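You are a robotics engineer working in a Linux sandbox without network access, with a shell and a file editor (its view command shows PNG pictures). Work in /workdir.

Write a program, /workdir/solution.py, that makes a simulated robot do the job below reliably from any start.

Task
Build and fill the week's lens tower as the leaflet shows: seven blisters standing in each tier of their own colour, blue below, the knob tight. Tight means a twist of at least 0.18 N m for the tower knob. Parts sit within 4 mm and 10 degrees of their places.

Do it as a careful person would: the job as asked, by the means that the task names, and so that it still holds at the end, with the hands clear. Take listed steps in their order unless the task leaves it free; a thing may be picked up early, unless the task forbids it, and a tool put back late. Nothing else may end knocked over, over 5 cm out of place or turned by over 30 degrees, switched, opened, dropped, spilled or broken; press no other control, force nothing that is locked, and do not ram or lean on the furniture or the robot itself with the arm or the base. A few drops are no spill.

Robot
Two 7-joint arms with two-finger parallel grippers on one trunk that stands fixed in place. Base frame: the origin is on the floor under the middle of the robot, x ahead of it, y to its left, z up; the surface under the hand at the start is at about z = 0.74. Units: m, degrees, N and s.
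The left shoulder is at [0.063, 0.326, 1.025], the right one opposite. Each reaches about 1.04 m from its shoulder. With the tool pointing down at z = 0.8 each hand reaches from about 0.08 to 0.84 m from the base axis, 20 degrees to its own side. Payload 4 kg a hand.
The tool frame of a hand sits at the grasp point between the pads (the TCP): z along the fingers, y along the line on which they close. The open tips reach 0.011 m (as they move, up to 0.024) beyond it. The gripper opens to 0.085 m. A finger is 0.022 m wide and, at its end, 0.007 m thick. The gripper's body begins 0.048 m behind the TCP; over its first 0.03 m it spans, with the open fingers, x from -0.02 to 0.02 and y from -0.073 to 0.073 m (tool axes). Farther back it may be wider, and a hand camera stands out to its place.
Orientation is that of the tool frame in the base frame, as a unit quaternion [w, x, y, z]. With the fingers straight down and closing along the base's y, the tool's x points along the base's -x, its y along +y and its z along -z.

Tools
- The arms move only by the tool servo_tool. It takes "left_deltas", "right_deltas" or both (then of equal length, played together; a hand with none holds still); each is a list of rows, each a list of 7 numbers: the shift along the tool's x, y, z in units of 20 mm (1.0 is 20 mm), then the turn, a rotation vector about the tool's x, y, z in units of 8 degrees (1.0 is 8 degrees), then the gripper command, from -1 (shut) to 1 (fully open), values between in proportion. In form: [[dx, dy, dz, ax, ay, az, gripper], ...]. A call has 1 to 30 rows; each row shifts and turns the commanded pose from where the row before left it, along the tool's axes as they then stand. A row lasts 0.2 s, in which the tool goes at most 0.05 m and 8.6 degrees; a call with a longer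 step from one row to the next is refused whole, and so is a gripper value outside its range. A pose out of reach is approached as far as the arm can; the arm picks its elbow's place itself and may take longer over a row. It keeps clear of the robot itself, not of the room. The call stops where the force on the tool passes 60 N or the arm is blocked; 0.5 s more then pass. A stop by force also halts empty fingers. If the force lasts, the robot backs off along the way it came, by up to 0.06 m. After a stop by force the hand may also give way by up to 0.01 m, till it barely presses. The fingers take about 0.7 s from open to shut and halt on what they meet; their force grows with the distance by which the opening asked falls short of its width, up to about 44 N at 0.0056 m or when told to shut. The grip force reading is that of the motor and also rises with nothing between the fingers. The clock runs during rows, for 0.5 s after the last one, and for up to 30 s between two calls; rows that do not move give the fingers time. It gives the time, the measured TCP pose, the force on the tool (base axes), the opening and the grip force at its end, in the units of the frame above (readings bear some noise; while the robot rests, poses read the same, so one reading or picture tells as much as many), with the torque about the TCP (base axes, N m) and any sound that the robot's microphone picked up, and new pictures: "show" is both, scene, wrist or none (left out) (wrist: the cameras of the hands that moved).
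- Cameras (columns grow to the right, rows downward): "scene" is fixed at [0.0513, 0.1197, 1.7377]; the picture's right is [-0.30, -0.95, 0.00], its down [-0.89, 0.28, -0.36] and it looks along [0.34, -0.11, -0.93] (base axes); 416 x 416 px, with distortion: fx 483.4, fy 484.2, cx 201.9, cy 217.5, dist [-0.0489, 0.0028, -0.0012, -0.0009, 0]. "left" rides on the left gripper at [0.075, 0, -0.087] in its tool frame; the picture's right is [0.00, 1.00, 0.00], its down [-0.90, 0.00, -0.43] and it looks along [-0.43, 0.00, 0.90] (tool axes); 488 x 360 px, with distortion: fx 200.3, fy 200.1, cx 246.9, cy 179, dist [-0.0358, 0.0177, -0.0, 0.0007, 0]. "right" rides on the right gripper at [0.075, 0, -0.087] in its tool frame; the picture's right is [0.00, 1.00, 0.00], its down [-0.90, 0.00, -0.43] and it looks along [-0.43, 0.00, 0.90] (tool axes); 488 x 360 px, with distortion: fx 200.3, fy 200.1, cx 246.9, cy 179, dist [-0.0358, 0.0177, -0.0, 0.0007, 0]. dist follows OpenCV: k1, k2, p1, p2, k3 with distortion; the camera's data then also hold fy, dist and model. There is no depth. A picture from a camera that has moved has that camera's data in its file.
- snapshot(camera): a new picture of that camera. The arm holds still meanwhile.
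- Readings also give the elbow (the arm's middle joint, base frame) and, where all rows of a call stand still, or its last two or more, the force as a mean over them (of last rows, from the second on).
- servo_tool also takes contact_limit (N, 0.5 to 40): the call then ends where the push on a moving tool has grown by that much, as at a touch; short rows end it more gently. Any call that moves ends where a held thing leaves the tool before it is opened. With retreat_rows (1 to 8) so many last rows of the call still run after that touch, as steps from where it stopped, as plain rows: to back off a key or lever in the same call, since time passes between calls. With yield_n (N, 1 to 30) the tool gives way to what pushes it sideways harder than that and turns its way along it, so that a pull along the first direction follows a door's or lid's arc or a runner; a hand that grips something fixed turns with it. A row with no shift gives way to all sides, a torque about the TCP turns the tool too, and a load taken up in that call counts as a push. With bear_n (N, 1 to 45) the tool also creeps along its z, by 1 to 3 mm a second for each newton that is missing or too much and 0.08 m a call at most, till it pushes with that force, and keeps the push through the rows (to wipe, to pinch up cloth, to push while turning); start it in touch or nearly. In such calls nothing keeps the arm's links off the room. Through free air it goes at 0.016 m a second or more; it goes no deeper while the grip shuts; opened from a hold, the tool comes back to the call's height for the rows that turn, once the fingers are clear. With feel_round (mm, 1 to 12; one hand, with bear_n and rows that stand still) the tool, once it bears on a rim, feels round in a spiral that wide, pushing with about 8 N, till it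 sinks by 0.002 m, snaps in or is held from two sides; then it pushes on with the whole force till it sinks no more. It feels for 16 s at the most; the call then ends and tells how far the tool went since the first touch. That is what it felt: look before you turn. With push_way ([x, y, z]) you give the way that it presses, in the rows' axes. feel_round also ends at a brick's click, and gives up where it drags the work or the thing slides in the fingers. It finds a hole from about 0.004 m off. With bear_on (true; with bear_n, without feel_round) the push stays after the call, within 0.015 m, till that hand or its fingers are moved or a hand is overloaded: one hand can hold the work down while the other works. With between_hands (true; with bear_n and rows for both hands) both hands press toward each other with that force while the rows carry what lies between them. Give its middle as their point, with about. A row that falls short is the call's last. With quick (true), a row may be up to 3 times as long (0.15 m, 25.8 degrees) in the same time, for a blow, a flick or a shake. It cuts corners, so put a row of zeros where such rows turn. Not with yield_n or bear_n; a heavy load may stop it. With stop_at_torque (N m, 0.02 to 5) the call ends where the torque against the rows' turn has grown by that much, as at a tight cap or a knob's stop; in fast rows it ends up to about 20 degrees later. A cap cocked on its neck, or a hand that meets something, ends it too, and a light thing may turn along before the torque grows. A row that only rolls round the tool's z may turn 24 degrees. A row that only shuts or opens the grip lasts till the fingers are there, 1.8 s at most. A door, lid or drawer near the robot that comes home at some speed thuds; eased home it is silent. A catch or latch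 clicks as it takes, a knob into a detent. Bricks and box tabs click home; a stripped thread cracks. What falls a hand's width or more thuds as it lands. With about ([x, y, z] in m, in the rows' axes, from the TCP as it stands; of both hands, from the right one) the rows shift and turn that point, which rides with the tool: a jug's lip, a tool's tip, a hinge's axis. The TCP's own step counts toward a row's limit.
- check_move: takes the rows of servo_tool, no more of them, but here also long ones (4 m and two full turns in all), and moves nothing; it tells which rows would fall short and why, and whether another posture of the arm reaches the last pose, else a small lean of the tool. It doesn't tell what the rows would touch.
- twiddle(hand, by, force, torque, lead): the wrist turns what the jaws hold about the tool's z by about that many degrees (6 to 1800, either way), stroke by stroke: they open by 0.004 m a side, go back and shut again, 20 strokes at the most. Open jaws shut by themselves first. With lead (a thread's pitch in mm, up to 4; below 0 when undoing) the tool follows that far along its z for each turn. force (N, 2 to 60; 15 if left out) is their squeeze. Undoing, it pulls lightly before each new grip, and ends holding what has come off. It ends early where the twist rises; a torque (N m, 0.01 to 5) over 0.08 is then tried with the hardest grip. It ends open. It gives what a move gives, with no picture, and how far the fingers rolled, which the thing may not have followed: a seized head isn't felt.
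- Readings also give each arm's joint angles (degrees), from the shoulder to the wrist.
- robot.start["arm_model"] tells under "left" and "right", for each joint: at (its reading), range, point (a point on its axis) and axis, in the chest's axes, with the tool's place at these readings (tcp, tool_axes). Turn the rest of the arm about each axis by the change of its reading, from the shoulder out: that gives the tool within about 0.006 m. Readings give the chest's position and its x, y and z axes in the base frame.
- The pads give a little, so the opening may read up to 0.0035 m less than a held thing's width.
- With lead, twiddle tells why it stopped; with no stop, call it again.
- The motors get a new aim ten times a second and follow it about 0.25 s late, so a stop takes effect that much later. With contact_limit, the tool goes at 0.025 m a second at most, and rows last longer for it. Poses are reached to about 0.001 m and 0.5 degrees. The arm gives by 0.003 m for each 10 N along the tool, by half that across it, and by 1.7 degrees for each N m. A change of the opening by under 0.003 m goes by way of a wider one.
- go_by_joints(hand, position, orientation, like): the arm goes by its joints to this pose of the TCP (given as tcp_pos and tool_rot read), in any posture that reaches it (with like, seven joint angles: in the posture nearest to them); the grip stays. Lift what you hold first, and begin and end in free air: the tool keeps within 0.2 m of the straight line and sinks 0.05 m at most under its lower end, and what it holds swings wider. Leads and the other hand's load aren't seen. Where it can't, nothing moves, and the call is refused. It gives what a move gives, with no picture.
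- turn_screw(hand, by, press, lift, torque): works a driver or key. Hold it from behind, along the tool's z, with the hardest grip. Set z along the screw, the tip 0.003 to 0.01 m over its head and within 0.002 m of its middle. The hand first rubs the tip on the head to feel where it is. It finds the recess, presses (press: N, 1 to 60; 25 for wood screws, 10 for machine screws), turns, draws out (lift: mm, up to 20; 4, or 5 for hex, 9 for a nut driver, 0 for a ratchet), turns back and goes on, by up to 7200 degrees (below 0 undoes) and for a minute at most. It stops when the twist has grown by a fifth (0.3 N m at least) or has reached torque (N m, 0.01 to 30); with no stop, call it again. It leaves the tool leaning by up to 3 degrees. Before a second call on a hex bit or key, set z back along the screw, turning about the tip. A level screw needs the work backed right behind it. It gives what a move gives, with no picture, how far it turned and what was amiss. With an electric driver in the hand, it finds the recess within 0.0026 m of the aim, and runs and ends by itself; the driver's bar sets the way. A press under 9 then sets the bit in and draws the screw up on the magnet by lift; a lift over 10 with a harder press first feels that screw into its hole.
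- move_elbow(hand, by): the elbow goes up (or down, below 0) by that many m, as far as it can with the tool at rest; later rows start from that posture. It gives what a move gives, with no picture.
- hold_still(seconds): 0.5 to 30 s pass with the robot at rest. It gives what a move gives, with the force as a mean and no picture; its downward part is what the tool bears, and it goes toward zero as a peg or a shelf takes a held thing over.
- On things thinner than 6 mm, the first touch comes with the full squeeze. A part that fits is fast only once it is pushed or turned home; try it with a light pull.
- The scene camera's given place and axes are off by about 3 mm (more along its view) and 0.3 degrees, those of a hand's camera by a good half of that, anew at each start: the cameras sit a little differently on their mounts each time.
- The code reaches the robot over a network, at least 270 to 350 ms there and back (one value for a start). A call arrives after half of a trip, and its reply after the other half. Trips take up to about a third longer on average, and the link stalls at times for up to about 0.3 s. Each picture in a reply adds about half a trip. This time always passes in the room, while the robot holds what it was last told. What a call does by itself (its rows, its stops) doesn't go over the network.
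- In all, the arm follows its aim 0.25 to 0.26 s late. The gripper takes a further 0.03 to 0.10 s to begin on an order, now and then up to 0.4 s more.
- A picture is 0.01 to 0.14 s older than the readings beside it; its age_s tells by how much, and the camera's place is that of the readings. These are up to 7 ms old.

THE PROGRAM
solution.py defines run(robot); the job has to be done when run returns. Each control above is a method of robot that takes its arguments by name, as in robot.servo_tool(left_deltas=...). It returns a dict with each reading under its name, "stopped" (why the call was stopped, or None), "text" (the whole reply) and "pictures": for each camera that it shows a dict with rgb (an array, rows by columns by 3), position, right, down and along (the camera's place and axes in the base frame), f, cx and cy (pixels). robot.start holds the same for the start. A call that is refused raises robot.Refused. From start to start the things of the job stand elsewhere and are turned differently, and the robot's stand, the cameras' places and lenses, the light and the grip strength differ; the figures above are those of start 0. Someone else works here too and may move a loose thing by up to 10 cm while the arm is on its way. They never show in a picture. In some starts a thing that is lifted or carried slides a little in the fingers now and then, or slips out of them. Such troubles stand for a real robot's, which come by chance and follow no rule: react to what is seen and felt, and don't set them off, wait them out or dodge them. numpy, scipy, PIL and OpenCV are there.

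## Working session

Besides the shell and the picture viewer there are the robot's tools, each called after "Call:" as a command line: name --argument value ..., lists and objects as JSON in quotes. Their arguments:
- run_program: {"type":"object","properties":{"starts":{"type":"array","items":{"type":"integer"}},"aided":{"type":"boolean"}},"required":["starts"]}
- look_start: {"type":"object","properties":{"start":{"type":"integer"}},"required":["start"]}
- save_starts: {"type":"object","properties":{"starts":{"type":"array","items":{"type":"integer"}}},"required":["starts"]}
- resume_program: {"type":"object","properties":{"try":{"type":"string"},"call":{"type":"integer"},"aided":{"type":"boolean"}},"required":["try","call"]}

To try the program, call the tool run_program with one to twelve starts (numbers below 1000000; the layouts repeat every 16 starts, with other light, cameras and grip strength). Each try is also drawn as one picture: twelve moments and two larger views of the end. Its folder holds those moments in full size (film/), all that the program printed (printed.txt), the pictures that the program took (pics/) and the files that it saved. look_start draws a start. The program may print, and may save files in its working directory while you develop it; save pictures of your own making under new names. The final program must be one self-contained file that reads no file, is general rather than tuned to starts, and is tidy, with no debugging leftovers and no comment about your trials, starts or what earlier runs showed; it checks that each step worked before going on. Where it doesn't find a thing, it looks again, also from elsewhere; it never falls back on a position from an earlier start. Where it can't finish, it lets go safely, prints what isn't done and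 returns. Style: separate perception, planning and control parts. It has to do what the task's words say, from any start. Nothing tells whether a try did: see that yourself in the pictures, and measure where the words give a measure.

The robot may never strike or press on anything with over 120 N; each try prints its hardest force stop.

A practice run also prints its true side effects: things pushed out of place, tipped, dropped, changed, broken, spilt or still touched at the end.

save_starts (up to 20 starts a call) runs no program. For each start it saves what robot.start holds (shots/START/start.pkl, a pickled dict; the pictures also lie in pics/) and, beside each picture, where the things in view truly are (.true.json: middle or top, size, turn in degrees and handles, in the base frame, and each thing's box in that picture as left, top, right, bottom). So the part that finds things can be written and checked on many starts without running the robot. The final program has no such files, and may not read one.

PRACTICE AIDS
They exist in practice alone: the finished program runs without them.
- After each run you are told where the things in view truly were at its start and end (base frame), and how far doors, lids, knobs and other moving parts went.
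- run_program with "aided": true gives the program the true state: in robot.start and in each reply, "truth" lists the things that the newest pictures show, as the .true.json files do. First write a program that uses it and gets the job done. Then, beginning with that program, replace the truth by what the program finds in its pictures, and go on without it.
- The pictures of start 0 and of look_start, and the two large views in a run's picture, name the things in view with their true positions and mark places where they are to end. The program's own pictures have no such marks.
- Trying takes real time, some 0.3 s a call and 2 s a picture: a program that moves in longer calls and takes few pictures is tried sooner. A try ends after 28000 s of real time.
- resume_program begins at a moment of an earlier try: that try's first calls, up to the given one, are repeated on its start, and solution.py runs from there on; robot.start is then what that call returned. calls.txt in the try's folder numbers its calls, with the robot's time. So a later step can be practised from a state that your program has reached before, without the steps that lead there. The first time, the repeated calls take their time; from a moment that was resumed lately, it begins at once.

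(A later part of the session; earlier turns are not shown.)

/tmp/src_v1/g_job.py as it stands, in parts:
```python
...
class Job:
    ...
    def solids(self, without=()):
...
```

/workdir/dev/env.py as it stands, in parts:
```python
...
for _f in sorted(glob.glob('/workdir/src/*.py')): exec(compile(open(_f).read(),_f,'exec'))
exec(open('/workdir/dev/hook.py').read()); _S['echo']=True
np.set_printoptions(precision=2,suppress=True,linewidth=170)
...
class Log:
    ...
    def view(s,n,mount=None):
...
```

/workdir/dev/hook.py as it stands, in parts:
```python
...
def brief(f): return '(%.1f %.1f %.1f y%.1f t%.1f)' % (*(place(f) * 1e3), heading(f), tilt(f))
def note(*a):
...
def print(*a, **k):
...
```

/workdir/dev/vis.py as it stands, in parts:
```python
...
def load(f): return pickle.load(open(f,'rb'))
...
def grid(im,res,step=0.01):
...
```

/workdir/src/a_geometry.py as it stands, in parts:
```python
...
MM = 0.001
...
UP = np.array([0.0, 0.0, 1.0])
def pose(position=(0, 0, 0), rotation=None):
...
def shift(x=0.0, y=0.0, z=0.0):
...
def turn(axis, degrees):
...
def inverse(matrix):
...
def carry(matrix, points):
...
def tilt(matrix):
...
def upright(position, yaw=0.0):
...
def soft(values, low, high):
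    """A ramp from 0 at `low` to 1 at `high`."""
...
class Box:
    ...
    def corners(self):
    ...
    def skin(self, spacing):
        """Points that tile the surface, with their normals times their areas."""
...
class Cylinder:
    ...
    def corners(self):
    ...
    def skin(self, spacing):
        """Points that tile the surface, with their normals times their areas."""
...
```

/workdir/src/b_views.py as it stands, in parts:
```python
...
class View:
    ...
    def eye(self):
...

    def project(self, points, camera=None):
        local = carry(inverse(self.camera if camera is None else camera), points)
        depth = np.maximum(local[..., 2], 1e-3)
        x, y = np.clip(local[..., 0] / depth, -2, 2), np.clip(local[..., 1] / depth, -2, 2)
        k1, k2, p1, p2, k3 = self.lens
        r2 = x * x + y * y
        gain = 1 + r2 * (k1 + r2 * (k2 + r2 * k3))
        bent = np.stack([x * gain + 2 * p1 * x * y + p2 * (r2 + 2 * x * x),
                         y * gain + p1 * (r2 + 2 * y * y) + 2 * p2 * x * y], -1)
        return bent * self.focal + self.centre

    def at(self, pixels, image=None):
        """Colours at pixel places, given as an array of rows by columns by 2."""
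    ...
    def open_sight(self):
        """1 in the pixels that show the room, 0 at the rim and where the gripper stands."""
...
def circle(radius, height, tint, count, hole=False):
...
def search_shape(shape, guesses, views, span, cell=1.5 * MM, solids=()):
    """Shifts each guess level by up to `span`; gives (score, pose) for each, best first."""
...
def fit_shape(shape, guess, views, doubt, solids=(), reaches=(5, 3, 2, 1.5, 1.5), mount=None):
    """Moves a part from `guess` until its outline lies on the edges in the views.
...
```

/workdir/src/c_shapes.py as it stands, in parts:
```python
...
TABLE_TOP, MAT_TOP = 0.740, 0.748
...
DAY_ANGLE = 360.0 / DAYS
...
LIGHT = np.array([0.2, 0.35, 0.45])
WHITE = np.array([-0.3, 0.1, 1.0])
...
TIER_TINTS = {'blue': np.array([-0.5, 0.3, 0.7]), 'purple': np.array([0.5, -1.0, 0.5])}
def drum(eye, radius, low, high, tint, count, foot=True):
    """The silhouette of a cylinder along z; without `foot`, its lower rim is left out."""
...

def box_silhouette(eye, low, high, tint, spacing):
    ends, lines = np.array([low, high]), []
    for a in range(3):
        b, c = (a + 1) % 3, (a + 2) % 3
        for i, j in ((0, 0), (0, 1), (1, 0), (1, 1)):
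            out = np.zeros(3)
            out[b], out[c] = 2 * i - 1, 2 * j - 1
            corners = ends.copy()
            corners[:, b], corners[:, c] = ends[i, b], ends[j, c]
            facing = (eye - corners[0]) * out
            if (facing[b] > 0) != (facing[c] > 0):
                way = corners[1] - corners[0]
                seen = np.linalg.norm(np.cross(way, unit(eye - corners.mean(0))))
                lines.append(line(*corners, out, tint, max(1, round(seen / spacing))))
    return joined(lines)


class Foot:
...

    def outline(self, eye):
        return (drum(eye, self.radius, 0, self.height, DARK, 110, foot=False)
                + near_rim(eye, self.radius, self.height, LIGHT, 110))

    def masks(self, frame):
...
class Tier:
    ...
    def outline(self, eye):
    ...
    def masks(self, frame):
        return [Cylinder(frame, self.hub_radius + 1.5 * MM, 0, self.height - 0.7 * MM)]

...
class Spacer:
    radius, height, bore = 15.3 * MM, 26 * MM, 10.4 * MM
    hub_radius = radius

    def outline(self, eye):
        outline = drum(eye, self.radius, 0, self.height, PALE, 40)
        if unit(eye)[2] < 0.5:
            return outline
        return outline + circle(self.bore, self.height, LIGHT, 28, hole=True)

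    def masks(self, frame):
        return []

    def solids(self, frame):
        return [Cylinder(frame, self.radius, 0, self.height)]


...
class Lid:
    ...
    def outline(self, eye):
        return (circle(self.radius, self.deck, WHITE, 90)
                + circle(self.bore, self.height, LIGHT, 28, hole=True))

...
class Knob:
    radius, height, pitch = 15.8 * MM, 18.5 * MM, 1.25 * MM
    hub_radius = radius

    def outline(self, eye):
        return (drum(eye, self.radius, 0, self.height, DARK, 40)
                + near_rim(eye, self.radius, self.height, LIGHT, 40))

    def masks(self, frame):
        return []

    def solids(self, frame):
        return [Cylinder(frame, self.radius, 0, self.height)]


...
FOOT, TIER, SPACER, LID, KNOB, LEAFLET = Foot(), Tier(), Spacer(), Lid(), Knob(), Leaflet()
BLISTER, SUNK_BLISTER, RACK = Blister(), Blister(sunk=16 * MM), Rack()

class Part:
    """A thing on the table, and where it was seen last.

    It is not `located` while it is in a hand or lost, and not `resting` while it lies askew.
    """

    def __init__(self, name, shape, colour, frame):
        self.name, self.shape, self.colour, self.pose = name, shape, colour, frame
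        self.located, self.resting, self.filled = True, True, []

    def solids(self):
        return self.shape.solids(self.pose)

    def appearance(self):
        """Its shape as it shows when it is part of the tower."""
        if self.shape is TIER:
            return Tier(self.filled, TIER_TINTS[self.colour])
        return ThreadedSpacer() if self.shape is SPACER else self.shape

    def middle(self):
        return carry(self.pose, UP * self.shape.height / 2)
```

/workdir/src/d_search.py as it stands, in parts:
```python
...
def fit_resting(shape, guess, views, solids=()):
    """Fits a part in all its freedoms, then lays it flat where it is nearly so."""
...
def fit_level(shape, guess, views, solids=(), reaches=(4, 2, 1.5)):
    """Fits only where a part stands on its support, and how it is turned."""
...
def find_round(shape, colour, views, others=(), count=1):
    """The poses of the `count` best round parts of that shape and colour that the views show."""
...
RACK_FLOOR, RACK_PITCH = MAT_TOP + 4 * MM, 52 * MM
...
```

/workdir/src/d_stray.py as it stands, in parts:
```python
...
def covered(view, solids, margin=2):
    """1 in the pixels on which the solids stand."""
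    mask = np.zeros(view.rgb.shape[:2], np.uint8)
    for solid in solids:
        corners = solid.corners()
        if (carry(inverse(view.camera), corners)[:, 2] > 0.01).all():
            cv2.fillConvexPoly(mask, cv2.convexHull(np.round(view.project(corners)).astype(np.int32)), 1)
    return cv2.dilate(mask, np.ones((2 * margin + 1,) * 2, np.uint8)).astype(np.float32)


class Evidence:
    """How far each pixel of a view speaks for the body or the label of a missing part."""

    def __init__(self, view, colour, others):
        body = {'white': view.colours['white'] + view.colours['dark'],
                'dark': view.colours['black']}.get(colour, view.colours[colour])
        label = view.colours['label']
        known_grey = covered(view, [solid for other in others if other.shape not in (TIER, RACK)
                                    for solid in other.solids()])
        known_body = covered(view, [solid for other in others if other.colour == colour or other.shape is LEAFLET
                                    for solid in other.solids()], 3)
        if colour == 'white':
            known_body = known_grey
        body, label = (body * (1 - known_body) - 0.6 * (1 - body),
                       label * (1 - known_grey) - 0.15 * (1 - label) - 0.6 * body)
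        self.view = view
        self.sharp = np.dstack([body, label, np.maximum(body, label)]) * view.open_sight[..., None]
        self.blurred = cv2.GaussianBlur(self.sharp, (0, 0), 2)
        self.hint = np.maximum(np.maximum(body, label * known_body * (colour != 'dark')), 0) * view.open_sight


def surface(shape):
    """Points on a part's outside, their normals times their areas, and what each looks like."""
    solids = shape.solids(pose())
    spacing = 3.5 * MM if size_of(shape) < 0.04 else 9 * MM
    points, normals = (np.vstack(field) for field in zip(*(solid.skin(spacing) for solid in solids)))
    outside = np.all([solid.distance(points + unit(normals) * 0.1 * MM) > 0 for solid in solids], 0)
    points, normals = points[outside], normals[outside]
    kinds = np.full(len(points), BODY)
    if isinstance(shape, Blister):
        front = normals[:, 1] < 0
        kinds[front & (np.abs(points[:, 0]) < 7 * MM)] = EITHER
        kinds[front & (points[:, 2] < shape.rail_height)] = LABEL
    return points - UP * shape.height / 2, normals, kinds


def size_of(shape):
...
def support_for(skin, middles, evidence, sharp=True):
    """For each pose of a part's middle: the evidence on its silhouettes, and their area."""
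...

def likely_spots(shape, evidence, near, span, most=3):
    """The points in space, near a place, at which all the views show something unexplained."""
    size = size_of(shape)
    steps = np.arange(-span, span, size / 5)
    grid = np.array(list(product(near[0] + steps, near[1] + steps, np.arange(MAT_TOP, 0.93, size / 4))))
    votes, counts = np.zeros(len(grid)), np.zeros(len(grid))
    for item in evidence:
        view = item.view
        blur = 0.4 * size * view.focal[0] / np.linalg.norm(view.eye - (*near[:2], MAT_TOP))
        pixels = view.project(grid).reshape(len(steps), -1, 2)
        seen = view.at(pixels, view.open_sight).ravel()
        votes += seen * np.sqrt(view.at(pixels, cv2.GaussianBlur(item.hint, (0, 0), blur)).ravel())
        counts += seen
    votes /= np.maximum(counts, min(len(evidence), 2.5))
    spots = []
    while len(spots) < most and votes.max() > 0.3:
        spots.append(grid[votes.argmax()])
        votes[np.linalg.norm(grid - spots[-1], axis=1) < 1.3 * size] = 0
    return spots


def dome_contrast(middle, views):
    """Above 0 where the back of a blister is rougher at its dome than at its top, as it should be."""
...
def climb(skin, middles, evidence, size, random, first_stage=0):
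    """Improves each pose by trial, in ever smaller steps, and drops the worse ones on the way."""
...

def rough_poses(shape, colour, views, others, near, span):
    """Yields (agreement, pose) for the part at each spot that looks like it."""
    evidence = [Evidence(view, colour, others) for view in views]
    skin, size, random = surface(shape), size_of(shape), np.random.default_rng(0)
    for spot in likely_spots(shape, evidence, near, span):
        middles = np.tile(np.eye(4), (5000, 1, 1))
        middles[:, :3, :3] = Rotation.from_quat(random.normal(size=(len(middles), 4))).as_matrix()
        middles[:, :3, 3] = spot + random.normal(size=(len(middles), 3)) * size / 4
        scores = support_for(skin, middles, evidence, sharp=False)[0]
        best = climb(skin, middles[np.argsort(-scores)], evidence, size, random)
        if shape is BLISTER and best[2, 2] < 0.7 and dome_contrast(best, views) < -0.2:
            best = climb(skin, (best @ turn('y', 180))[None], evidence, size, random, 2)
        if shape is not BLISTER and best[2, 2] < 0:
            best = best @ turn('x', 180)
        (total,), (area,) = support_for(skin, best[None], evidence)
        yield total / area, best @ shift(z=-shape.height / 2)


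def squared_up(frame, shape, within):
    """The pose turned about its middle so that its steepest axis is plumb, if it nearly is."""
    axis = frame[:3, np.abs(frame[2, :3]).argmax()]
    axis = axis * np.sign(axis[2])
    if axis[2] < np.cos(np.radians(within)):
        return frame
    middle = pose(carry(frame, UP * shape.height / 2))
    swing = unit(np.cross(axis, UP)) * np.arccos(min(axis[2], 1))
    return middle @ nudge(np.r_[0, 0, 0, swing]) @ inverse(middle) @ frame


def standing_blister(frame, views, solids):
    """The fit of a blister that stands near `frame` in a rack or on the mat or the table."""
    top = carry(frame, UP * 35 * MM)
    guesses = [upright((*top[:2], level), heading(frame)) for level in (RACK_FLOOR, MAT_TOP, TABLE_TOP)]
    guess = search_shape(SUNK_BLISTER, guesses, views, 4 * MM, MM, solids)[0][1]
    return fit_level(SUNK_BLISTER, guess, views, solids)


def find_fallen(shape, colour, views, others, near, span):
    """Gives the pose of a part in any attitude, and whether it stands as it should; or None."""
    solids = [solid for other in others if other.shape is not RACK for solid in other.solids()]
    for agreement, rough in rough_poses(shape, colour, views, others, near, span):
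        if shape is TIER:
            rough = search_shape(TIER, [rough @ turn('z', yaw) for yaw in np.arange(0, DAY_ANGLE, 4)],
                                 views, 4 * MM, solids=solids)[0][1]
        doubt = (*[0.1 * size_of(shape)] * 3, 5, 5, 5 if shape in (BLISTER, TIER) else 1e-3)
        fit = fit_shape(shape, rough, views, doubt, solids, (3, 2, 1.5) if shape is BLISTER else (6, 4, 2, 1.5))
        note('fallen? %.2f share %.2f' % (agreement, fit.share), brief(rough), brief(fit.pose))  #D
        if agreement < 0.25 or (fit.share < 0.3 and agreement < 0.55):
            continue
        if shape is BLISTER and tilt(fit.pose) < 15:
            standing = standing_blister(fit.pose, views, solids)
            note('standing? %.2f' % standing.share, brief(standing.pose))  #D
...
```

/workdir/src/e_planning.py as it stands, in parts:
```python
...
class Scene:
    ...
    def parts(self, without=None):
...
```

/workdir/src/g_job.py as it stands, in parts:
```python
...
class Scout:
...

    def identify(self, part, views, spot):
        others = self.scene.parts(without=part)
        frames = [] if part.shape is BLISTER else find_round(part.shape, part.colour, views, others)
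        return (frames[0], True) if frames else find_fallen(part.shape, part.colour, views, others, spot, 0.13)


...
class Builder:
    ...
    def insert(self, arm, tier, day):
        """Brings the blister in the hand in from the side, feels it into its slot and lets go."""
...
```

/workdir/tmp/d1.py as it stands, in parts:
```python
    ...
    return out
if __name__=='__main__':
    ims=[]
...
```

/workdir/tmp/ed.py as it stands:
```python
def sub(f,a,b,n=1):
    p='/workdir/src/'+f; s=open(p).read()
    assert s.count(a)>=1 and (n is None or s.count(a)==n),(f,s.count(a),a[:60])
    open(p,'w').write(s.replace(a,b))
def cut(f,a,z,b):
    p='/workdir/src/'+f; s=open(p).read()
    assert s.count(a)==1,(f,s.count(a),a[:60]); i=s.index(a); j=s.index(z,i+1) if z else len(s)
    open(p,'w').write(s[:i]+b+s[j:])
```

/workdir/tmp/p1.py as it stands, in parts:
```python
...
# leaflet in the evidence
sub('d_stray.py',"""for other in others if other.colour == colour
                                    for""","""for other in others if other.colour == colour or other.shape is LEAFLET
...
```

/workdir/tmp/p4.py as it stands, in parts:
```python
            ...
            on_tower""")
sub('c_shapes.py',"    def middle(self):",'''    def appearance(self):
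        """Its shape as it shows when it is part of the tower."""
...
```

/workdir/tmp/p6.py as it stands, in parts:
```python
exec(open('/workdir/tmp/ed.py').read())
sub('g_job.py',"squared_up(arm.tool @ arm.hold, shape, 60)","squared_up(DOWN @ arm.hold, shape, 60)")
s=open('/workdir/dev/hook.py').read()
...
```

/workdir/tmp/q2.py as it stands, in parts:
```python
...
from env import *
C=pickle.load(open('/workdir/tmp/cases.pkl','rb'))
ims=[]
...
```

View /workdir/tmp/a.png

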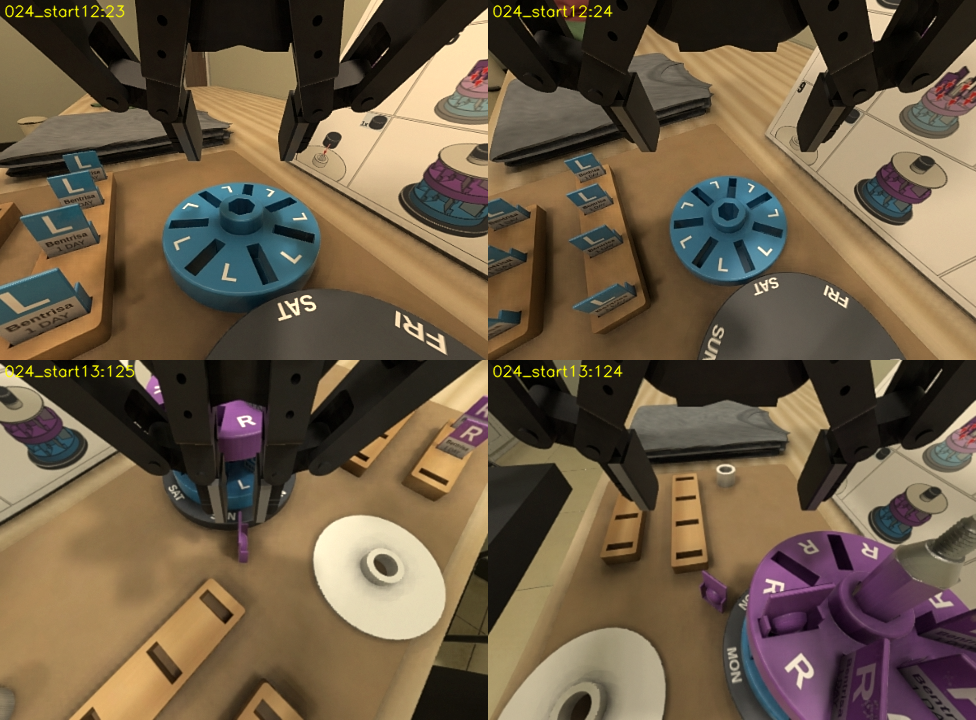

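```bash
cd /workdir; ls runs/024_start12/film; python - <<'E'
import cv2,glob,numpy as np
f=sorted(glob.glob('/workdir/runs/024_start12/film/*'))
ims=[cv2.imread(x) for x in f]; print(ims[0].shape)
cv2.imwrite('/workdir/tmp/a.png',np.vstack([np.hstack([cv2.resize(ims[i],(640,480)) for i in r]) for r in ((1,2),(4,7))]))
E
```

```text
00_0s.png
01_41s.png
02_96s.png
03_153s.png
04_226s.png
05_327s.png
06_515s.png
07_721s.png
08_942s.png
09_1101s.png
10_1290s.png
11_1489s.png
(400, 640, 3)
```

View /workdir/tmp/a.png

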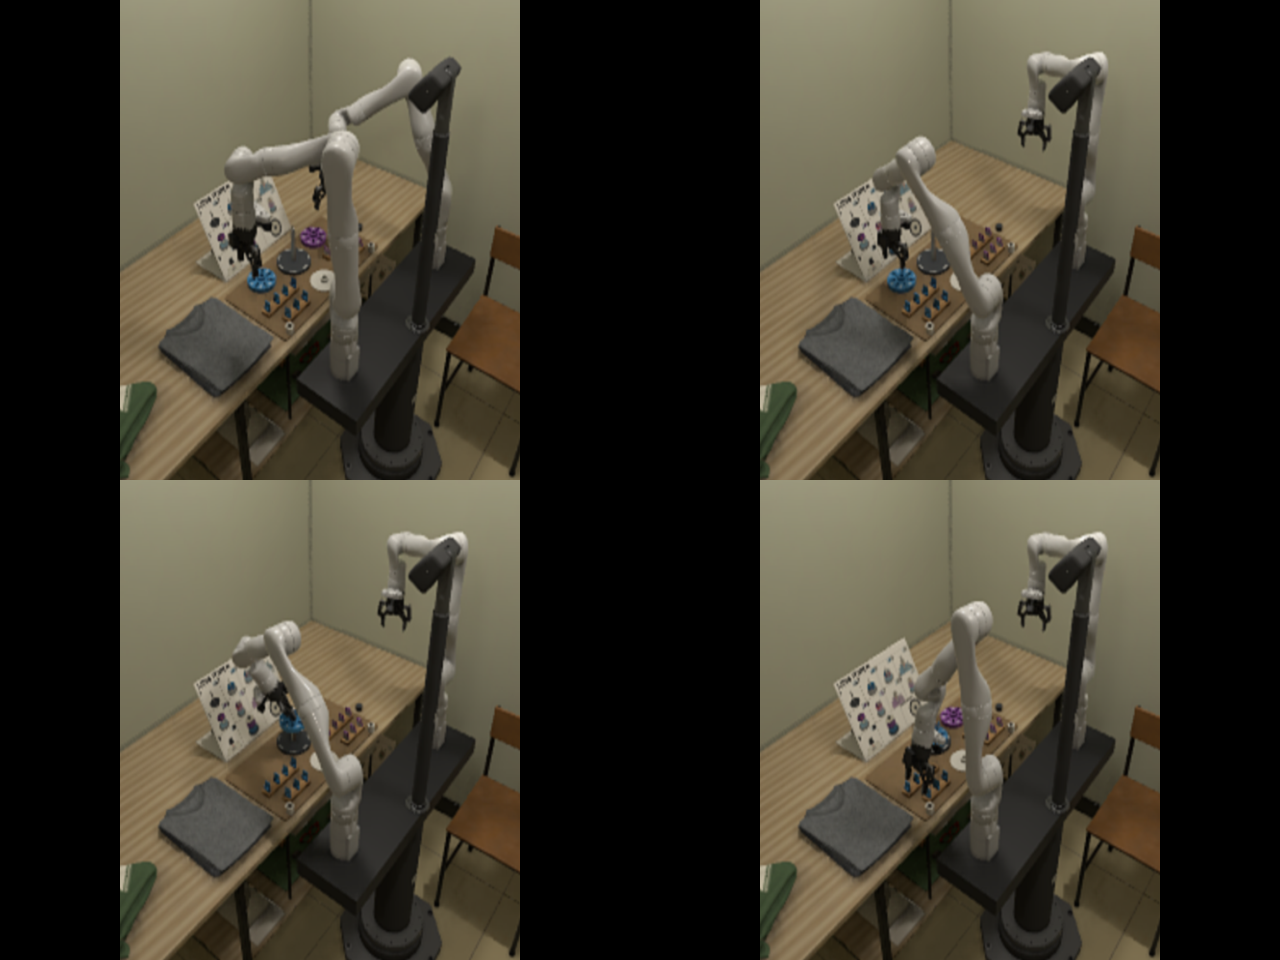

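```bash
cd /workdir; cat > dev/regress.py <<'E'
import os; os.environ['OMP_NUM_THREADS']=os.environ['OPENBLAS_NUM_THREADS']='1'
import sys,time; sys.path.insert(0,'/workdir/dev')
import env; from env import *
from multiprocessing import Pool
cv2.setNumThreads(1)
C=pickle.load(open('/workdir/tmp/cases.pkl','rb'))
def kind(c):
    nm=c['name'].split(); shape={'blister':BLISTER,'tier':TIER,'spacer':SPACER,'lid':LID,'knob':KNOB}[nm[-1]]
    return shape,(nm[0] if len(nm)>1 else 'dark' if shape is KNOB else 'white')
def chosen():
    G={}; out=[]; neg=[]
    for i,c in enumerate(C):
        if c['n']<2 or int(c['run'][:3])<17: continue
        near=[t for t in c['truth'] if np.hypot(*(t[0]-c['spot'])[:2])<0.11]
        if near:
            k=(c['run'],tuple(np.round(near[0][0]*100)))
            G[k]=G.get(k,0)+1
            if G[k]<=1+(c['res']=='None'): out.append(i)
        elif c['res']!='None' or i%25==0: neg.append(i)
    return out,neg
_L={}
def views(c):
    if c['run'] not in _L: _L.clear(); _L[c['run']]=Log(c['run'])
    return [_L[c['run']].view(n) for n in range(c['pic']-c['n']+1,c['pic']+1)]
def one(i):
    c=C[i]; V=views(c); shape,col=kind(c); N=[]
    env.note=lambda *a:N.append(' '.join(map(str,a)))
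    t0=time.time(); r=find_lost(shape,col,V,V[-1].parts,c['spot']); dt=time.time()-t0
    T=sorted(c['truth'],key=lambda t:np.linalg.norm(t[0]-(c['spot'] if r is None else carry(r[0],UP*shape.height/2))))
    near=[t for t in T if np.hypot(*(t[0]-c['spot'])[:2])<0.11]
    if r is None: st='MISS' if near else 'ok-none'; e=''
    else:
        err=np.linalg.norm(T[0][0]-carry(r[0],UP*shape.height/2))*1e3 if T else 999
        dt_=abs(tilt(r[0])-float(T[0][2])) if T and T[0][2]!='None' else 0
        if shape is SPACER: dt_=min(dt_,abs(180-dt_))
        st='ok' if err<4.5 and dt_<14 else 'OFF' if err<25 else 'FALSE'; e='err %.1f dtilt %.0f %s %s'%(err,dt_,brief(r[0]),r[1])
    return i,st,'%s %s p%d %s %s %s %.0fs'%(c['run'],c['name'],c['pic'],np.round(c['spot']*1e3),[(np.round(t[0]*1e3),t[1],t[2]) for t in T[:1]],e,dt),N
if __name__=='__main__':
    ids=[int(a) for a in sys.argv[1:] if a.isdigit()]; verbose=bool(ids)
    if not ids:
        a,b=chosen(); ids=sorted(a+b)
        for w in sys.argv[1:]: ids=[i for i in ids if w in C[i]['name']+C[i]['run']]
    from collections import Counter; n=Counter()
    with Pool(2) as p:
        for i,st,t,N in p.imap(one,ids,4):
            n[st]+=1
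            if verbose or st[:2]!='ok': print(i,st,t.replace('array','')); [print('      ',x) for x in N if verbose]
    print(n)
E
python - <<'E'
import sys; sys.path.insert(0,'/workdir/tmp')
from ed import *
sub('d_stray.py','''        corners = solid.corners()
        if (carry(inverse(view.camera), corners)[:, 2] > 0.01).all():
            cv2.fillConvexPoly(mask, cv2.convexHull(np.round(view.project(corners)).astype(np.int32)), 1)
''','''        points = solid.corners()
        if view.depth(points).min() < 0.02:
            points = np.vstack([points, solid.skin(0.01)[0]])
        points = points[view.depth(points) >= 0.02]
        if len(points):
            cv2.fillConvexPoly(mask, cv2.convexHull(np.round(view.project(points)).astype(np.int32)), 1)
''')
sub('b_views.py','''    def project(self, points, camera=None):''','''    def depth(self, points):
        return carry(inverse(self.camera), points)[..., 2]

    def project(self, points, camera=None):''')
sub('d_stray.py','''def likely_spots(shape, evidence, near, span, most=3):
    """The points in space, near a place, at which all the views show something unexplained."""''','''def likely_spots(shape, evidence, others, near, span, most=3):
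    """The points near a place, just over some support, at which the views show something unexplained."""''')
sub('d_stray.py','''    spots = []
    while len(spots) < most''','''    grid, votes = grid[votes > 0.2], votes[votes > 0.2]
    gap = grid[:, 2] - TABLE_TOP - 4 * MM
    for other in others:
        for solid in other.solids():
            distance = solid.distance(grid)
            gap = np.minimum(gap, np.where((distance > 0) & (other.shape is LEAFLET), 1, distance))
    votes *= (gap > 0) * soft(gap, size + 0.016, size + 6 * MM)
    spots = []
    while len(spots) < most''')
sub('d_stray.py','votes.max() > 0.3:','votes.max(initial=0) > 0.3:')
sub('d_stray.py','likely_spots(shape, evidence, near, span):','likely_spots(shape, evidence, others, near, span):')
sub('d_stray.py','''        if agreement < 0.25 or (fit.share < 0.3 and agreement < 0.55):
            continue
''','''        if agreement < 0.1 or agreement + fit.share < 0.65:
            continue
''')
open('/workdir/src/d_stray.py','a').write('''

def find_lost(shape, colour, views, others, near):
    """Like `find_fallen`, but a round part is first sought as it stood at the start."""
    frames = [] if shape is BLISTER else find_round(shape, colour, views, others)
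    return (frames[0], True) if frames else find_fallen(shape, colour, views, others, near, 0.13)
''')
cut('g_job.py','    def identify(self','\n\n# =====','''    def identify(self, part, views, spot):
        return find_lost(part.shape, part.colour, views, self.scene.parts(without=part), spot)
''')
E
time python dev/regress.py
```

```text
< truncated: earlier output is in /tmp/bash_jobs.1000/9ee57b59b72e/stdout >
22_start11 knob p844 [520. 140. 763.] [] err 999.0 dtilt 0 (386.1 317.5 747.3 y-0.3 t31.3) True 1s
310 FALSE 022_start11 knob p861 [330. 140. 763.] [] err 999.0 dtilt 0 (609.8 315.5 746.7 y-3.1 t18.2) True 1s
313 FALSE 022_start11 knob p871 [680. 380. 763.] [] err 999.0 dtilt 0 (622.8 461.5 743.2 y91.9 t13.2) False 4s
317 FALSE 022_start11 knob p883 [520. 140. 763.] [] err 999.0 dtilt 0 (384.8 317.1 747.3 y-0.4 t29.3) True 1s
319 FALSE 022_start11 knob p891 [259. 260. 763.] [] err 999.0 dtilt 0 (145.6 393.1 743.7 y-22.7 t14.6) False 6s
320 FALSE 022_start11 knob p894 [148. 394. 763.] [] err 999.0 dtilt 0 (84.1 394.7 750.7 y153.5 t48.7) False 5s
321 FALSE 022_start11 knob p897 [127. 414. 763.] [] err 999.0 dtilt 0 (105.2 426.6 780.7 y-2.0 t18.0) False 6s
322 FALSE 022_start11 knob p900 [104. 424. 763.] [] err 999.0 dtilt 0 (81.6 393.0 748.5 y108.5 t36.6) False 5s
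324 FALSE 022_start11 knob p903 [ 84. 398. 763.] [] err 999.0 dtilt 0 (363.1 373.1 745.1 y2.0 t41.1) True 1s
327 FALSE 022_start11 knob p914 [330. 380. 763.] [] err 999.0 dtilt 0 (157.9 410.0 771.7 y-17.4 t82.2) False 5s
328 FALSE 022_start11 knob p917 [172. 392. 763.] [] err 999.0 dtilt 0 (69.8 402.7 753.5 y3.6 t63.6) False 11s
329 FALSE 022_start11 knob p920 [ 80. 395. 763.] [] err 999.0 dtilt 0 (357.9 396.3 743.4 y2.1 t37.2) True 1s
332 FALSE 022_start11 knob p931 [204. 368. 763.] [] err 999.0 dtilt 0 (128.1 365.5 753.9 y-12.4 t56.5) False 4s
333 FALSE 022_start11 knob p934 [135. 367. 763.] [] err 999.0 dtilt 0 (81.0 394.5 750.3 y42.2 t44.4) False 5s
334 FALSE 022_start11 knob p937 [ 99. 412. 763.] [] err 999.0 dtilt 0 (358.0 433.5 746.2 y0.6 t36.4) True 1s
337 FALSE 022_start11 knob p948 [330. 380. 763.] [] err 999.0 dtilt 0 (157.6 413.6 771.7 y-157.0 t77.4) False 5s
339 FALSE 022_start11 knob p954 [ 80. 401. 763.] [] err 999.0 dtilt 0 (357.9 446.0 746.8 y-0.1 t34.9) True 1s
342 FALSE 022_start11 knob p965 [330. 380. 763.] [] err 999.0 dtilt 0 (165.4 389.5 764.9 y133.3 t21.9) False 5s
349 FALSE 022_start11 knob p988 [330. 380. 763.] [] err 999.0 dtilt 0 (167.7 390.5 766.3 y107.3 t17.3) False 4s
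351 FALSE 022_start11 knob p994 [520. 140. 763.] [] err 999.0 dtilt 0 (630.0 320.1 745.1 y-2.2 t19.1) True 1s
352 FALSE 022_start4 blue tier p35 [510. 220. 763.] [] err 999.0 dtilt 0 (481.0 280.7 748.0 y29.6 t0.0) True 1s
353 FALSE 022_start4 blue tier p52 [510. 220. 763.] [] err 999.0 dtilt 0 (508.8 218.2 748.0 y29.8 t0.0) True 1s
354 FALSE 022_start4 blue tier p57 [509. 218. 763.] [] err 999.0 dtilt 0 (509.0 218.4 748.0 y29.8 t0.0) True 1s
355 FALSE 022_start4 blue tier p62 [509. 218. 763.] [] err 999.0 dtilt 0 (508.9 218.4 748.0 y29.8 t0.0) True 1s
356 FALSE 022_start4 blue tier p67 [509. 218. 763.] [] err 999.0 dtilt 0 (508.7 218.3 748.0 y29.8 t0.0) True 1s
357 FALSE 022_start4 blue tier p72 [509. 218. 763.] [] err 999.0 dtilt 0 (508.7 218.1 748.0 y29.7 t0.0) True 1s
358 FALSE 022_start4 blue tier p77 [509. 218. 763.] [] err 999.0 dtilt 0 (509.0 218.3 748.0 y29.7 t0.0) True 1s
359 FALSE 022_start4 blue tier p82 [509. 218. 763.] [] err 999.0 dtilt 0 (509.0 218.2 748.0 y29.7 t0.0) True 1s
360 FALSE 022_start4 blue tier p87 [509. 218. 763.] [] err 999.0 dtilt 0 (509.0 218.1 748.0 y29.7 t0.0) True 1s
361 FALSE 022_start4 blue tier p98 [510. 220. 763.] [] err 999.0 dtilt 0 (510.1 222.0 748.0 y30.1 t0.0) True 1s
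362 FALSE 022_start4 blue tier p103 [510. 222. 763.] [] err 999.0 dtilt 0 (510.0 221.8 748.0 y30.1 t0.0) True 1s
363 FALSE 022_start4 blue tier p108 [510. 222. 763.] [] err 999.0 dtilt 0 (510.0 221.9 748.0 y30.1 t0.0) True 1s
364 FALSE 022_start4 blue tier p113 [510. 222. 763.] [] err 999.0 dtilt 0 (510.1 222.4 748.0 y30.1 t0.0) True 1s
365 FALSE 022_start4 blue tier p118 [510. 222. 763.] [] err 999.0 dtilt 0 (509.9 222.2 748.0 y30.2 t0.0) True 1s
366 FALSE 022_start4 blue tier p123 [510. 222. 763.] [] err 999.0 dtilt 0 (510.0 222.1 748.0 y30.0 t0.0) True 1s
367 FALSE 022_start4 blue tier p128 [510. 222. 763.] [] err 999.0 dtilt 0 (510.0 222.3 748.0 y30.1 t0.0) True 1s
Still running in the background as job /tmp/bash_jobs.1000/9ee57b59b72e (pid 6428).
```

```bash
cd /workdir; kill -- -$(cat /tmp/bash_jobs.1000/9ee57b59b72e/pid); sed -i "s/int(c\['run'\]\[:3\])<17/int(c['run'][:3])<23/" dev/regress.py; python - <<'E'
import sys; sys.path.insert(0,'/workdir/dev')
from regress import *
a,b=chosen(); print(len(a),len(b))
E
time python dev/regress.py 2>&1 | cut -c1-220 | tail -40
```

```text
62 37
417 FALSE 023_start0 purple tier p58 [ 496. -118.  763.] [] err 999.0 dtilt 0 (511.4 -92.9 748.0 y25.9 t0.0) True 1s
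418 FALSE 023_start4 lid p91 [284.  60. 763.] [] err 999.0 dtilt 0 (284.1 59.2 748.0 y-0.0 t0.0) True 1s
419 FALSE 023_start4 knob p101 [288. -45. 763.] [] err 999.0 dtilt 0 (284.8 -43.9 746.4 y0.3 t17.5) True 1s
420 FALSE 023_start8 purple blister p66 [ 476. -116.  763.] [] err 999.0 dtilt 0 (475.9 -116.4 752.0 y-179.8 t0.0) True 4s
421 FALSE 023_start9 blue blister p40 [380.  59. 763.] [] err 999.0 dtilt 0 (407.0 96.7 762.0 y96.3 t89.9) False 4s
422 FALSE 023_start9 blue blister p43 [404. 120. 763.] [] err 999.0 dtilt 0 (406.5 96.4 762.4 y98.6 t90.8) False 3s
426 OFF 024_start1 purple tier p73 [472. -41. 763.] [(([ 475., -109.,  765.]), '35.0', '180')] err 1.2 dtilt 180 (474.1 -108.9 747.2 y-51.0 t0.0) False 7s
498 MISS 024_start13 blue blister p62 [381. 173. 763.] [(([374., 174., 771.]), '33.0', '0')]  4s
504 FALSE 024_start13 purple blister p124 [463. 126. 763.] [] err 999.0 dtilt 0 (447.1 110.9 748.0 y132.3 t0.0) True 5s
505 FALSE 024_start13 purple blister p128 [447. 111. 763.] [] err 999.0 dtilt 0 (447.1 111.1 748.0 y130.2 t0.0) True 4s
506 FALSE 024_start13 purple blister p132 [447. 111. 763.] [] err 999.0 dtilt 0 (447.2 111.2 748.0 y130.0 t0.0) True 4s
507 FALSE 024_start13 purple blister p136 [447. 111. 763.] [] err 999.0 dtilt 0 (447.1 111.0 748.0 y129.9 t0.0) True 4s
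508 FALSE 024_start13 purple blister p140 [447. 111. 763.] [] err 999.0 dtilt 0 (447.1 111.0 748.0 y130.6 t0.0) True 4s
509 FALSE 024_start13 purple blister p144 [447. 111. 763.] [] err 999.0 dtilt 0 (446.8 111.0 748.0 y129.4 t0.0) True 4s
510 FALSE 024_start13 purple blister p148 [447. 111. 763.] [] err 999.0 dtilt 0 (447.1 111.1 748.0 y131.1 t0.0) True 4s
512 MISS 024_start15 blue blister p37 [558.  59. 763.] [(([562.,  74., 771.]), '-26.0', '0')]  0s
513 MISS 024_start15 blue blister p40 [558.  59. 763.] [(([562.,  74., 771.]), '-26.0', '0')]  0s
533 MISS 024_start15 blue blister p109 [330. 380. 763.] [(([377., 371., 775.]), '-1.0', '0')]  4s
591 OFF 024_start3 blue tier p23 [470.   0. 764.] [(([491., 100., 766.]), '-92.0', '178')] err 2.2 dtilt 178 (490.4 99.1 747.0 y55.0 t0.0) False 12s
625 MISS 024_start5 blue blister p37 [563.   8. 798.] [(([549.,  -6., 796.]), '-164.0', '74')]  0s
626 MISS 024_start5 blue blister p39 [563.   8. 798.] [(([549.,  -6., 796.]), '-164.0', '74')]  0s
645 OFF 024_start5 blue blister p100 [330. 380. 763.] [(([426., 219., 775.]), '0.0', '0')] err 9.5 dtilt 116 (410.9 232.5 794.4 y-44.3 t116.1) False 3s
661 MISS 024_start6 spacer p96 [ 529. -158.  763.] [(([ 553., -181.,  763.]), '39.0', '90')]  12s
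662 MISS 024_start6 spacer p99 [ 529. -158.  763.] [(([ 553., -181.,  763.]), '39.0', '90')]  10s
665 FALSE 024_start6 spacer p108 [ 330. -140.  763.] [(([ 553., -181.,  763.]), '39.0', '90')] err 388.7 dtilt 1 (162.3 -245.2 773.8 y63.4 t88.7) False 4s
666 FALSE 024_start6 spacer p111 [ 179. -160.  763.] [(([ 553., -181.,  763.]), '39.0', '90')] err 433.5 dtilt 46 (120.7 -275.3 749.4 y152.4 t44.2) False 6s
667 FALSE 024_start6 spacer p114 [ 136. -246.  763.] [(([ 553., -181.,  763.]), '39.0', '90')] err 534.2 dtilt 76 (24.5 -102.3 768.2 y-144.7 t13.6) False 6s
668 FALSE 024_start6 spacer p117 [  49. -109.  763.] [(([ 553., -181.,  763.]), '39.0', '90')] err 483.2 dtilt 71 (76.3 -229.3 745.4 y-31.0 t18.9) False 6s
669 FALSE 024_start6 spacer p119 [  72. -231.  763.] [(([ 553., -181.,  763.]), '39.0', '90')] err 565.4 dtilt 17 (-20.7 -219.0 772.4 y-158.5 t72.8) False 6s
670 FALSE 024_start6 spacer p122 [  88. -147.  763.] [(([ 553., -181.,  763.]), '39.0', '90')] err 510.0 dtilt 57 (39.7 -238.9 747.5 y66.8 t33.1) False 6s
671 FALSE 024_start6 spacer p124 [  79. -233.  763.] [(([ 553., -181.,  763.]), '39.0', '90')] err 457.0 dtilt 20 (108.2 -274.3 755.8 y165.9 t70.1) False 4s
673 FALSE 024_start6 spacer p129 [  98. -156.  763.] [(([ 553., -181.,  763.]), '39.0', '90')] err 484.6 dtilt 57 (65.9 -245.4 747.4 y172.2 t33.0) False 8s
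674 FALSE 024_start6 spacer p131 [  89. -231.  763.] [(([ 553., -181.,  763.]), '39.0', '90')] err 483.3 dtilt 26 (78.7 -261.5 753.0 y-51.0 t64.3) False 6s
675 MISS 024_start7 blue blister p32 [556.  12. 763.] [(([563.,  31., 771.]), '-23.0', '0')]  6s
676 MISS 024_start7 blue blister p35 [556.  12. 763.] [(([563.,  31., 771.]), '-23.0', '0')]  3s
679 OFF 024_start7 blue blister p44 [680. 140. 763.] [(([563.,  31., 771.]), '-23.0', '0')] err 17.6 dtilt 71 (529.3 22.3 752.0 y19.6 t70.9) False 4s
Counter({'ok': 54, 'FALSE': 22, 'MISS': 10, 'ok-none': 9, 'OFF': 4})
real	3m6.973s
user	5m26.180s
sys	0m29.169s
```

```bash
cd /workdir; python dev/regress.py 661 662 665 666 498 533 | cut -c1-200; cat > tmp/q4.py <<'E'
import sys; sys.path.insert(0,'/workdir/dev')
from regress import *
ims=[]
for i in (661,):
    c=C[i]; t=c['truth'][0][0]
    for v in views(c):
        red, green, blue = cv2.split(np.log(cv2.GaussianBlur(v.rgb, (0, 0), 0.6) + 0.04))
        cool=blue-red; vio=(red+blue)/2-green; p=v.project(t).astype(int)
        print('spacer cool',np.percentile(cool[p[1]-8:p[1]+8,p[0]-8:p[0]+8],[10,50,90]),'vio',np.percentile(vio[p[1]-8:p[1]+8,p[0]-8:p[0]+8],[10,50,90]),'lev',np.exp(np.percentile(green[p[1]-8:p[1]+8,p[0]-8:p[0]+8],[10,50,90])))
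        q=v.project(np.array([[x,y,0.74] for x in np.arange(0.59,0.62,0.002) for y in np.arange(-0.25,-0.1,0.002)]))[None]
        print(' table cool',np.percentile(v.at(q,cool),[10,50,90,99]),'vio',np.percentile(v.at(q,vio),[10,50,90]),'lev',np.exp(np.percentile(v.at(q,green),[10,50,90,99])))
E
python tmp/q4.py
```

```text
661 MISS 024_start6 spacer p96 [ 529. -158.  763.] [(([ 553., -181.,  763.]), '39.0', '90')]  13s
       fallen? -0.40 share 0.08 (500.8 -80.9 771.1 y31.3 t79.6) (501.2 -81.0 768.1 y36.4 t80.3)
       fallen? 0.05 share 0.97 (544.2 -171.2 762.3 y-34.5 t88.2) (544.7 -171.2 763.5 y-54.2 t90.3)
       fallen? -0.43 share 0.17 (538.0 -94.6 771.9 y48.4 t84.2) (537.6 -92.5 772.0 y38.4 t80.6)
662 MISS 024_start6 spacer p99 [ 529. -158.  763.] [(([ 553., -181.,  763.]), '39.0', '90')]  10s
       fallen? -0.39 share 0.08 (501.5 -83.5 774.6 y30.3 t80.1) (501.4 -84.2 773.6 y34.6 t78.9)
       fallen? -0.42 share 0.13 (541.6 -95.1 777.4 y98.2 t85.0) (539.7 -94.3 776.8 y102.0 t84.6)
       fallen? 0.05 share 0.87 (561.4 -190.4 763.1 y-45.3 t87.3) (561.2 -191.5 763.5 y-51.3 t90.4)
665 FALSE 024_start6 spacer p108 [ 330. -140.  763.] [(([ 553., -181.,  763.]), '39.0', '90')] err 388.7 dtilt 1 (162.3 -245.2 773.8 y63.4 t88.7) False 4s
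       fallen? 0.87 share 0.02 (162.3 -245.2 773.8 y63.4 t88.7) (162.0 -245.3 774.0 y63.9 t87.7)
666 FALSE 024_start6 spacer p111 [ 179. -160.  763.] [(([ 553., -181.,  763.]), '39.0', '90')] err 433.5 dtilt 46 (120.7 -275.3 749.4 y152.4 t44.2) False 6s
       fallen? 0.77 share 0.02 (120.7 -275.3 749.4 y152.4 t44.2) (119.8 -275.9 750.7 y148.8 t37.4)
498 MISS 024_start13 blue blister p62 [381. 173. 763.] [(([374., 174., 771.]), '33.0', '0')]  4s
       fallen? 0.21 share 0.15 (386.0 193.5 748.4 y105.2 t71.6) (385.9 193.5 746.6 y102.1 t67.1)
533 MISS 024_start15 blue blister p109 [330. 380. 763.] [(([377., 371., 775.]), '-1.0', '0')]  4s
       fallen? 0.19 share 0.25 (386.7 392.9 752.0 y178.7 t56.5) (388.5 391.2 752.0 y-175.1 t53.1)
Counter({'MISS': 4, 'FALSE': 2})
spacer cool [-0.38 -0.35 -0.33] vio [-0.06 -0.04  0.01] lev [0.37 0.91 1.17]
 table cool [-0.61 -0.42 -0.37 -0.35] vio [-0.08 -0.05 -0.04] lev [0.6  0.77 0.93 0.96]
spacer cool [-0.33 -0.32 -0.31] vio [-0.05 -0.05 -0.04] lev [0.95 1.03 1.09]
 table cool [-0.6  -0.39 -0.34 -0.31] vio [-0.08 -0.06 -0.04] lev [0.45 0.67 0.95 1.08]
spacer cool [-0.35 -0.32 -0.29] vio [-0.11 -0.09 -0.08] lev [1.04 1.11 1.17]
 table cool [-0.52 -0.37 -0.29 -0.26] vio [-0.1  -0.08 -0.06] lev [0.58 0.99 1.23 1.38]
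```

```bash
cd /workdir; python - <<'E'
import sys; sys.path.insert(0,'/workdir/tmp')
from ed import *
# shapes: undersides
sub('c_shapes.py','''def box_silhouette(''','''def underside(eye, radius, thickness, bore, tint):
    """A disc as it shows from below: plain, with its bore."""
    return drum(eye, radius, 0, thickness, tint, 84) + circle(bore, 0, LIGHT, 28, hole=True)


def box_silhouette(''')
sub('c_shapes.py','''    def outline(self, eye):
        return (self.slots + drum(''','''    def outline(self, eye):
        if eye[2] < 0:
            return underside(eye, self.radius, self.deck, self.bore + 0.5 * MM, self.tint)
        return (self.slots + drum(''')
sub('c_shapes.py','''        return [Cylinder(frame, self.hub_radius + 1.5 * MM, 0, self.height - 0.7 * MM)]''','''        return [Cylinder(frame, self.hub_radius + 1.5 * MM, MM, self.height - 0.7 * MM)]''',2)
sub('c_shapes.py','''        return (circle(self.radius, self.deck, WHITE, 90)
                + circle(self.bore, self.height, LIGHT, 28, hole=True))''','''        if eye[2] < 0:
            return underside(eye, self.radius, self.deck, self.bore, WHITE)
        return circle(self.radius, self.deck, WHITE, 90) + circle(self.bore, self.height, LIGHT, 28, hole=True)''')
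sub('c_shapes.py','''    radius, height, bore = 15.3 * MM, 26 * MM, 10.4 * MM
    hub_radius = radius
''','''    radius, height, bore = 15.3 * MM, 26 * MM, 10.4 * MM
    hub_radius, deck = radius, height
''')
sub('c_shapes.py','''    radius, height, pitch = 15.8 * MM, 18.5 * MM, 1.25 * MM
    hub_radius = radius
''','''    radius, height, pitch = 15.8 * MM, 18.5 * MM, 1.25 * MM
    hub_radius, deck = radius, height
''')
sub('c_shapes.py','''class Part:
''','''def turned_over(frame, shape):
    """The pose of a round part that fills the same disc the other way up."""
    return frame @ shift(z=shape.deck) @ turn('x', 180)


class Part:
''')
# evidence
cut('d_stray.py','class Evidence:','def surface(','''class Evidence:
    """How far each pixel of a view speaks for the body or the label of a missing part."""

    def __init__(self, view, colour, others):
        def mask(parts, margin):
            return covered(view, [solid for part in parts for solid in part.solids()], margin)

        label = view.colours['label']
        known_grey = mask([other for other in others if other.shape not in (TIER, RACK)], 2)
        if colour == 'white':
            body, known_body = cv2.morphologyEx(label, cv2.MORPH_OPEN, np.ones((5, 5))), known_grey
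        else:
            body = view.colours['black' if colour == 'dark' else colour]
            known_body = mask([other for other in others if other.colour == colour or other.shape is LEAFLET], 3)
        new_body, new_label = body * (1 - known_body), label * (1 - known_grey) * (colour in TIER_TINTS)
        for_body, for_label = new_body - 0.6 * (1 - body), new_label - 0.15 * (1 - label) - 0.6 * body
        self.view = view
        self.sharp = np.dstack([for_body, for_label, np.maximum(for_body, for_label)]) * view.open_sight[..., None]
        self.blurred = cv2.GaussianBlur(self.sharp, (0, 0), 2)
        beside_body = np.maximum(cv2.dilate(new_body, np.ones((15, 15))), known_body)
        self.hint = np.maximum(np.maximum(for_body, for_label * beside_body), 0) * view.open_sight


''')
sub('d_stray.py','votes.max(initial=0) > 0.3:','votes.max(initial=0) > 0.22:')
cut('d_stray.py','def rough_poses(','def squared_up','''def rough_pose(shape, evidence, spot):
    """The pose near a spot whose silhouettes cover most of the evidence."""
    skin, size, random = surface(shape), size_of(shape), np.random.default_rng(0)
    middles = np.tile(np.eye(4), (5000, 1, 1))
    middles[:, :3, :3] = Rotation.from_quat(random.normal(size=(len(middles), 4))).as_matrix()
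    middles[:, :3, 3] = spot + random.normal(size=(len(middles), 3)) * size / 4
    scores = support_for(skin, middles, evidence, sharp=False)[0]
    best = climb(skin, middles[np.argsort(-scores)], evidence, size, random)
    if shape is BLISTER and best[2, 2] < 0.7 and dome_contrast(best, [item.view for item in evidence]) < -0.2:
        best = climb(skin, (best @ turn('y', 180))[None], evidence, size, random, 2)
    return best @ shift(z=-shape.height / 2)


def agreement(shape, frame, evidence):
    """From -0.6 to 1: how well the colours on a part's silhouettes suit it."""
    (total,), (area,) = support_for(surface(shape), (frame @ shift(z=shape.height / 2))[None], evidence)
    return total / area


''')
cut('d_stray.py','def standing_blister(',None,'''def standing_blister(spot, yaws, views, solids):
    """The fit of a blister that stands near a spot, in a rack or on the mat or the table."""
    guesses = [upright((*spot[:2], level), yaw) for level, yaw in product((RACK_FLOOR, MAT_TOP, TABLE_TOP), yaws)]
    guesses = [guess for _, guess in search_shape(SUNK_BLISTER, guesses, views, 9 * MM, solids=solids)[:3]]
    return max((fit_level(SUNK_BLISTER, guess, views, solids) for guess in guesses), key=lambda fit: fit.share)


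def fallen_blister(spot, evidence, views, solids):
    """Gives the pose of a blister at a spot, and whether it stands upright; or None."""
    standing = standing_blister(spot, range(0, 360, 15), views, solids)
    note('standing? %.2f %.2f' % (standing.share, agreement(BLISTER, standing.pose, evidence)), standing.count, brief(standing.pose))  #D
    stands = standing.count > 80 and agreement(BLISTER, standing.pose, evidence) > 0.05
    if stands and standing.share > 0.75:
        return standing.pose, True
    rough = rough_pose(BLISTER, evidence, spot)
    fit = fit_shape(BLISTER, rough, views, (2.3 * MM, 2.3 * MM, 2.3 * MM, 5, 5, 5), solids, (3, 2, 1.5))
    colours = agreement(BLISTER, rough, evidence)
    note('fallen? %.2f share %.2f' % (colours, fit.share), brief(rough), brief(fit.pose))  #D
    if stands and standing.share > max(0.55, fit.share - 0.1):
        return standing.pose, True
    if min(colours, fit.share) < 0.15 or colours + fit.share < 0.7:
        return None
    return squared_up(fit.pose if fit.share > 0.45 else rough, BLISTER, 5), False


def fit_either_way_up(shape, frame, views, solids):
    """The better fit of a round part that fills that disc, with its top up or down."""
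    fits = []
    for guess in (frame, turned_over(frame, shape)):
        if shape is TIER and guess[2, 2] > 0:
            guess = search_shape(TIER, [guess @ turn('z', yaw) for yaw in np.arange(0, DAY_ANGLE, 4)],
                                 views, 4 * MM, solids=solids)[0][1]
        doubt = (*[0.1 * shape.radius] * 3, 5, 5, 5 if shape is TIER else 1e-3)
        fits.append(fit_shape(shape, guess, views, doubt, solids, (6, 4, 2, 1.5)))
    note('either way', [('%.2f' % fit.share, fit.count, brief(fit.pose)) for fit in fits])  #D
    return max(fits, key=lambda fit: fit.share + (1 if shape is SPACER else 0.05) * fit.pose[2, 2])


def fallen_round(shape, rough, evidence, views, solids):
    """Gives the pose of a round part near `rough`, and whether it stands as it should; or None."""
    fit = fit_either_way_up(shape, rough, views, solids)
    note('fallen? %.2f share %.2f' % (agreement(shape, fit.pose, evidence), fit.share), brief(rough), brief(fit.pose))  #D
    if fit.share < 0.6 or fit.count < 40 or agreement(shape, fit.pose, evidence) < 0.2:
        return None
    if tilt(fit.pose) < 30 and fit.pose[2, 3] < MAT_TOP + 4 * MM:
        return fit_resting(shape, fit.pose, views, solids).pose, True
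    return squared_up(fit.pose, shape, 4), False


def find_lost(shape, colour, views, others, near):
    """Gives the pose of a part near a place, however it lies, and whether it stands as it should; or None."""
    solids = [solid for other in others if other.shape is not RACK for solid in other.solids()]
    evidence = [Evidence(view, colour, others) for view in views]
    for frame in [] if shape is BLISTER else find_round(shape, colour, views, others):
        found = fallen_round(shape, frame, evidence, views, solids)
        if found:
            return found
    for spot in likely_spots(shape, evidence, others, near, 0.13):
        found = (fallen_blister(spot, evidence, views, solids) if shape is BLISTER
                 else fallen_round(shape, rough_pose(shape, evidence, spot), evidence, views, solids))
        if found:
            return found
    return None
''')
E
sed -i "s/if near else 'ok-none'/if near else 'ok-none'/; s/st='ok' if err<4.5/st='ok?' if not T and c['res']!='None' and np.linalg.norm(np.array(c['res'][3:].split()[:3],float)-place(r[0])*1e3)<4 else 'ok' if err<4.5/" dev/regress.py; time python dev/regress.py 2>&1 | cut -c1-220 | tail -40
```

```text
512 MISS 024_start15 blue blister p37 [558.  59. 763.] [(([562.,  74., 771.]), '-26.0', '0')]  15s
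513 MISS 024_start15 blue blister p40 [558.  59. 763.] [(([562.,  74., 771.]), '-26.0', '0')]  9s
625 MISS 024_start5 blue blister p37 [563.   8. 798.] [(([549.,  -6., 796.]), '-164.0', '74')]  0s
626 MISS 024_start5 blue blister p39 [563.   8. 798.] [(([549.,  -6., 796.]), '-164.0', '74')]  0s
645 OFF 024_start5 blue blister p100 [330. 380. 763.] [(([426., 219., 775.]), '0.0', '0')] err 9.5 dtilt 116 (410.9 232.5 794.4 y-44.3 t116.1) False 5s
Counter({'ok': 63, 'ok-none': 19, 'ok?': 12, 'MISS': 4, 'OFF': 1})
real	4m33.246s
user	8m33.279s
sys	0m18.262s
```

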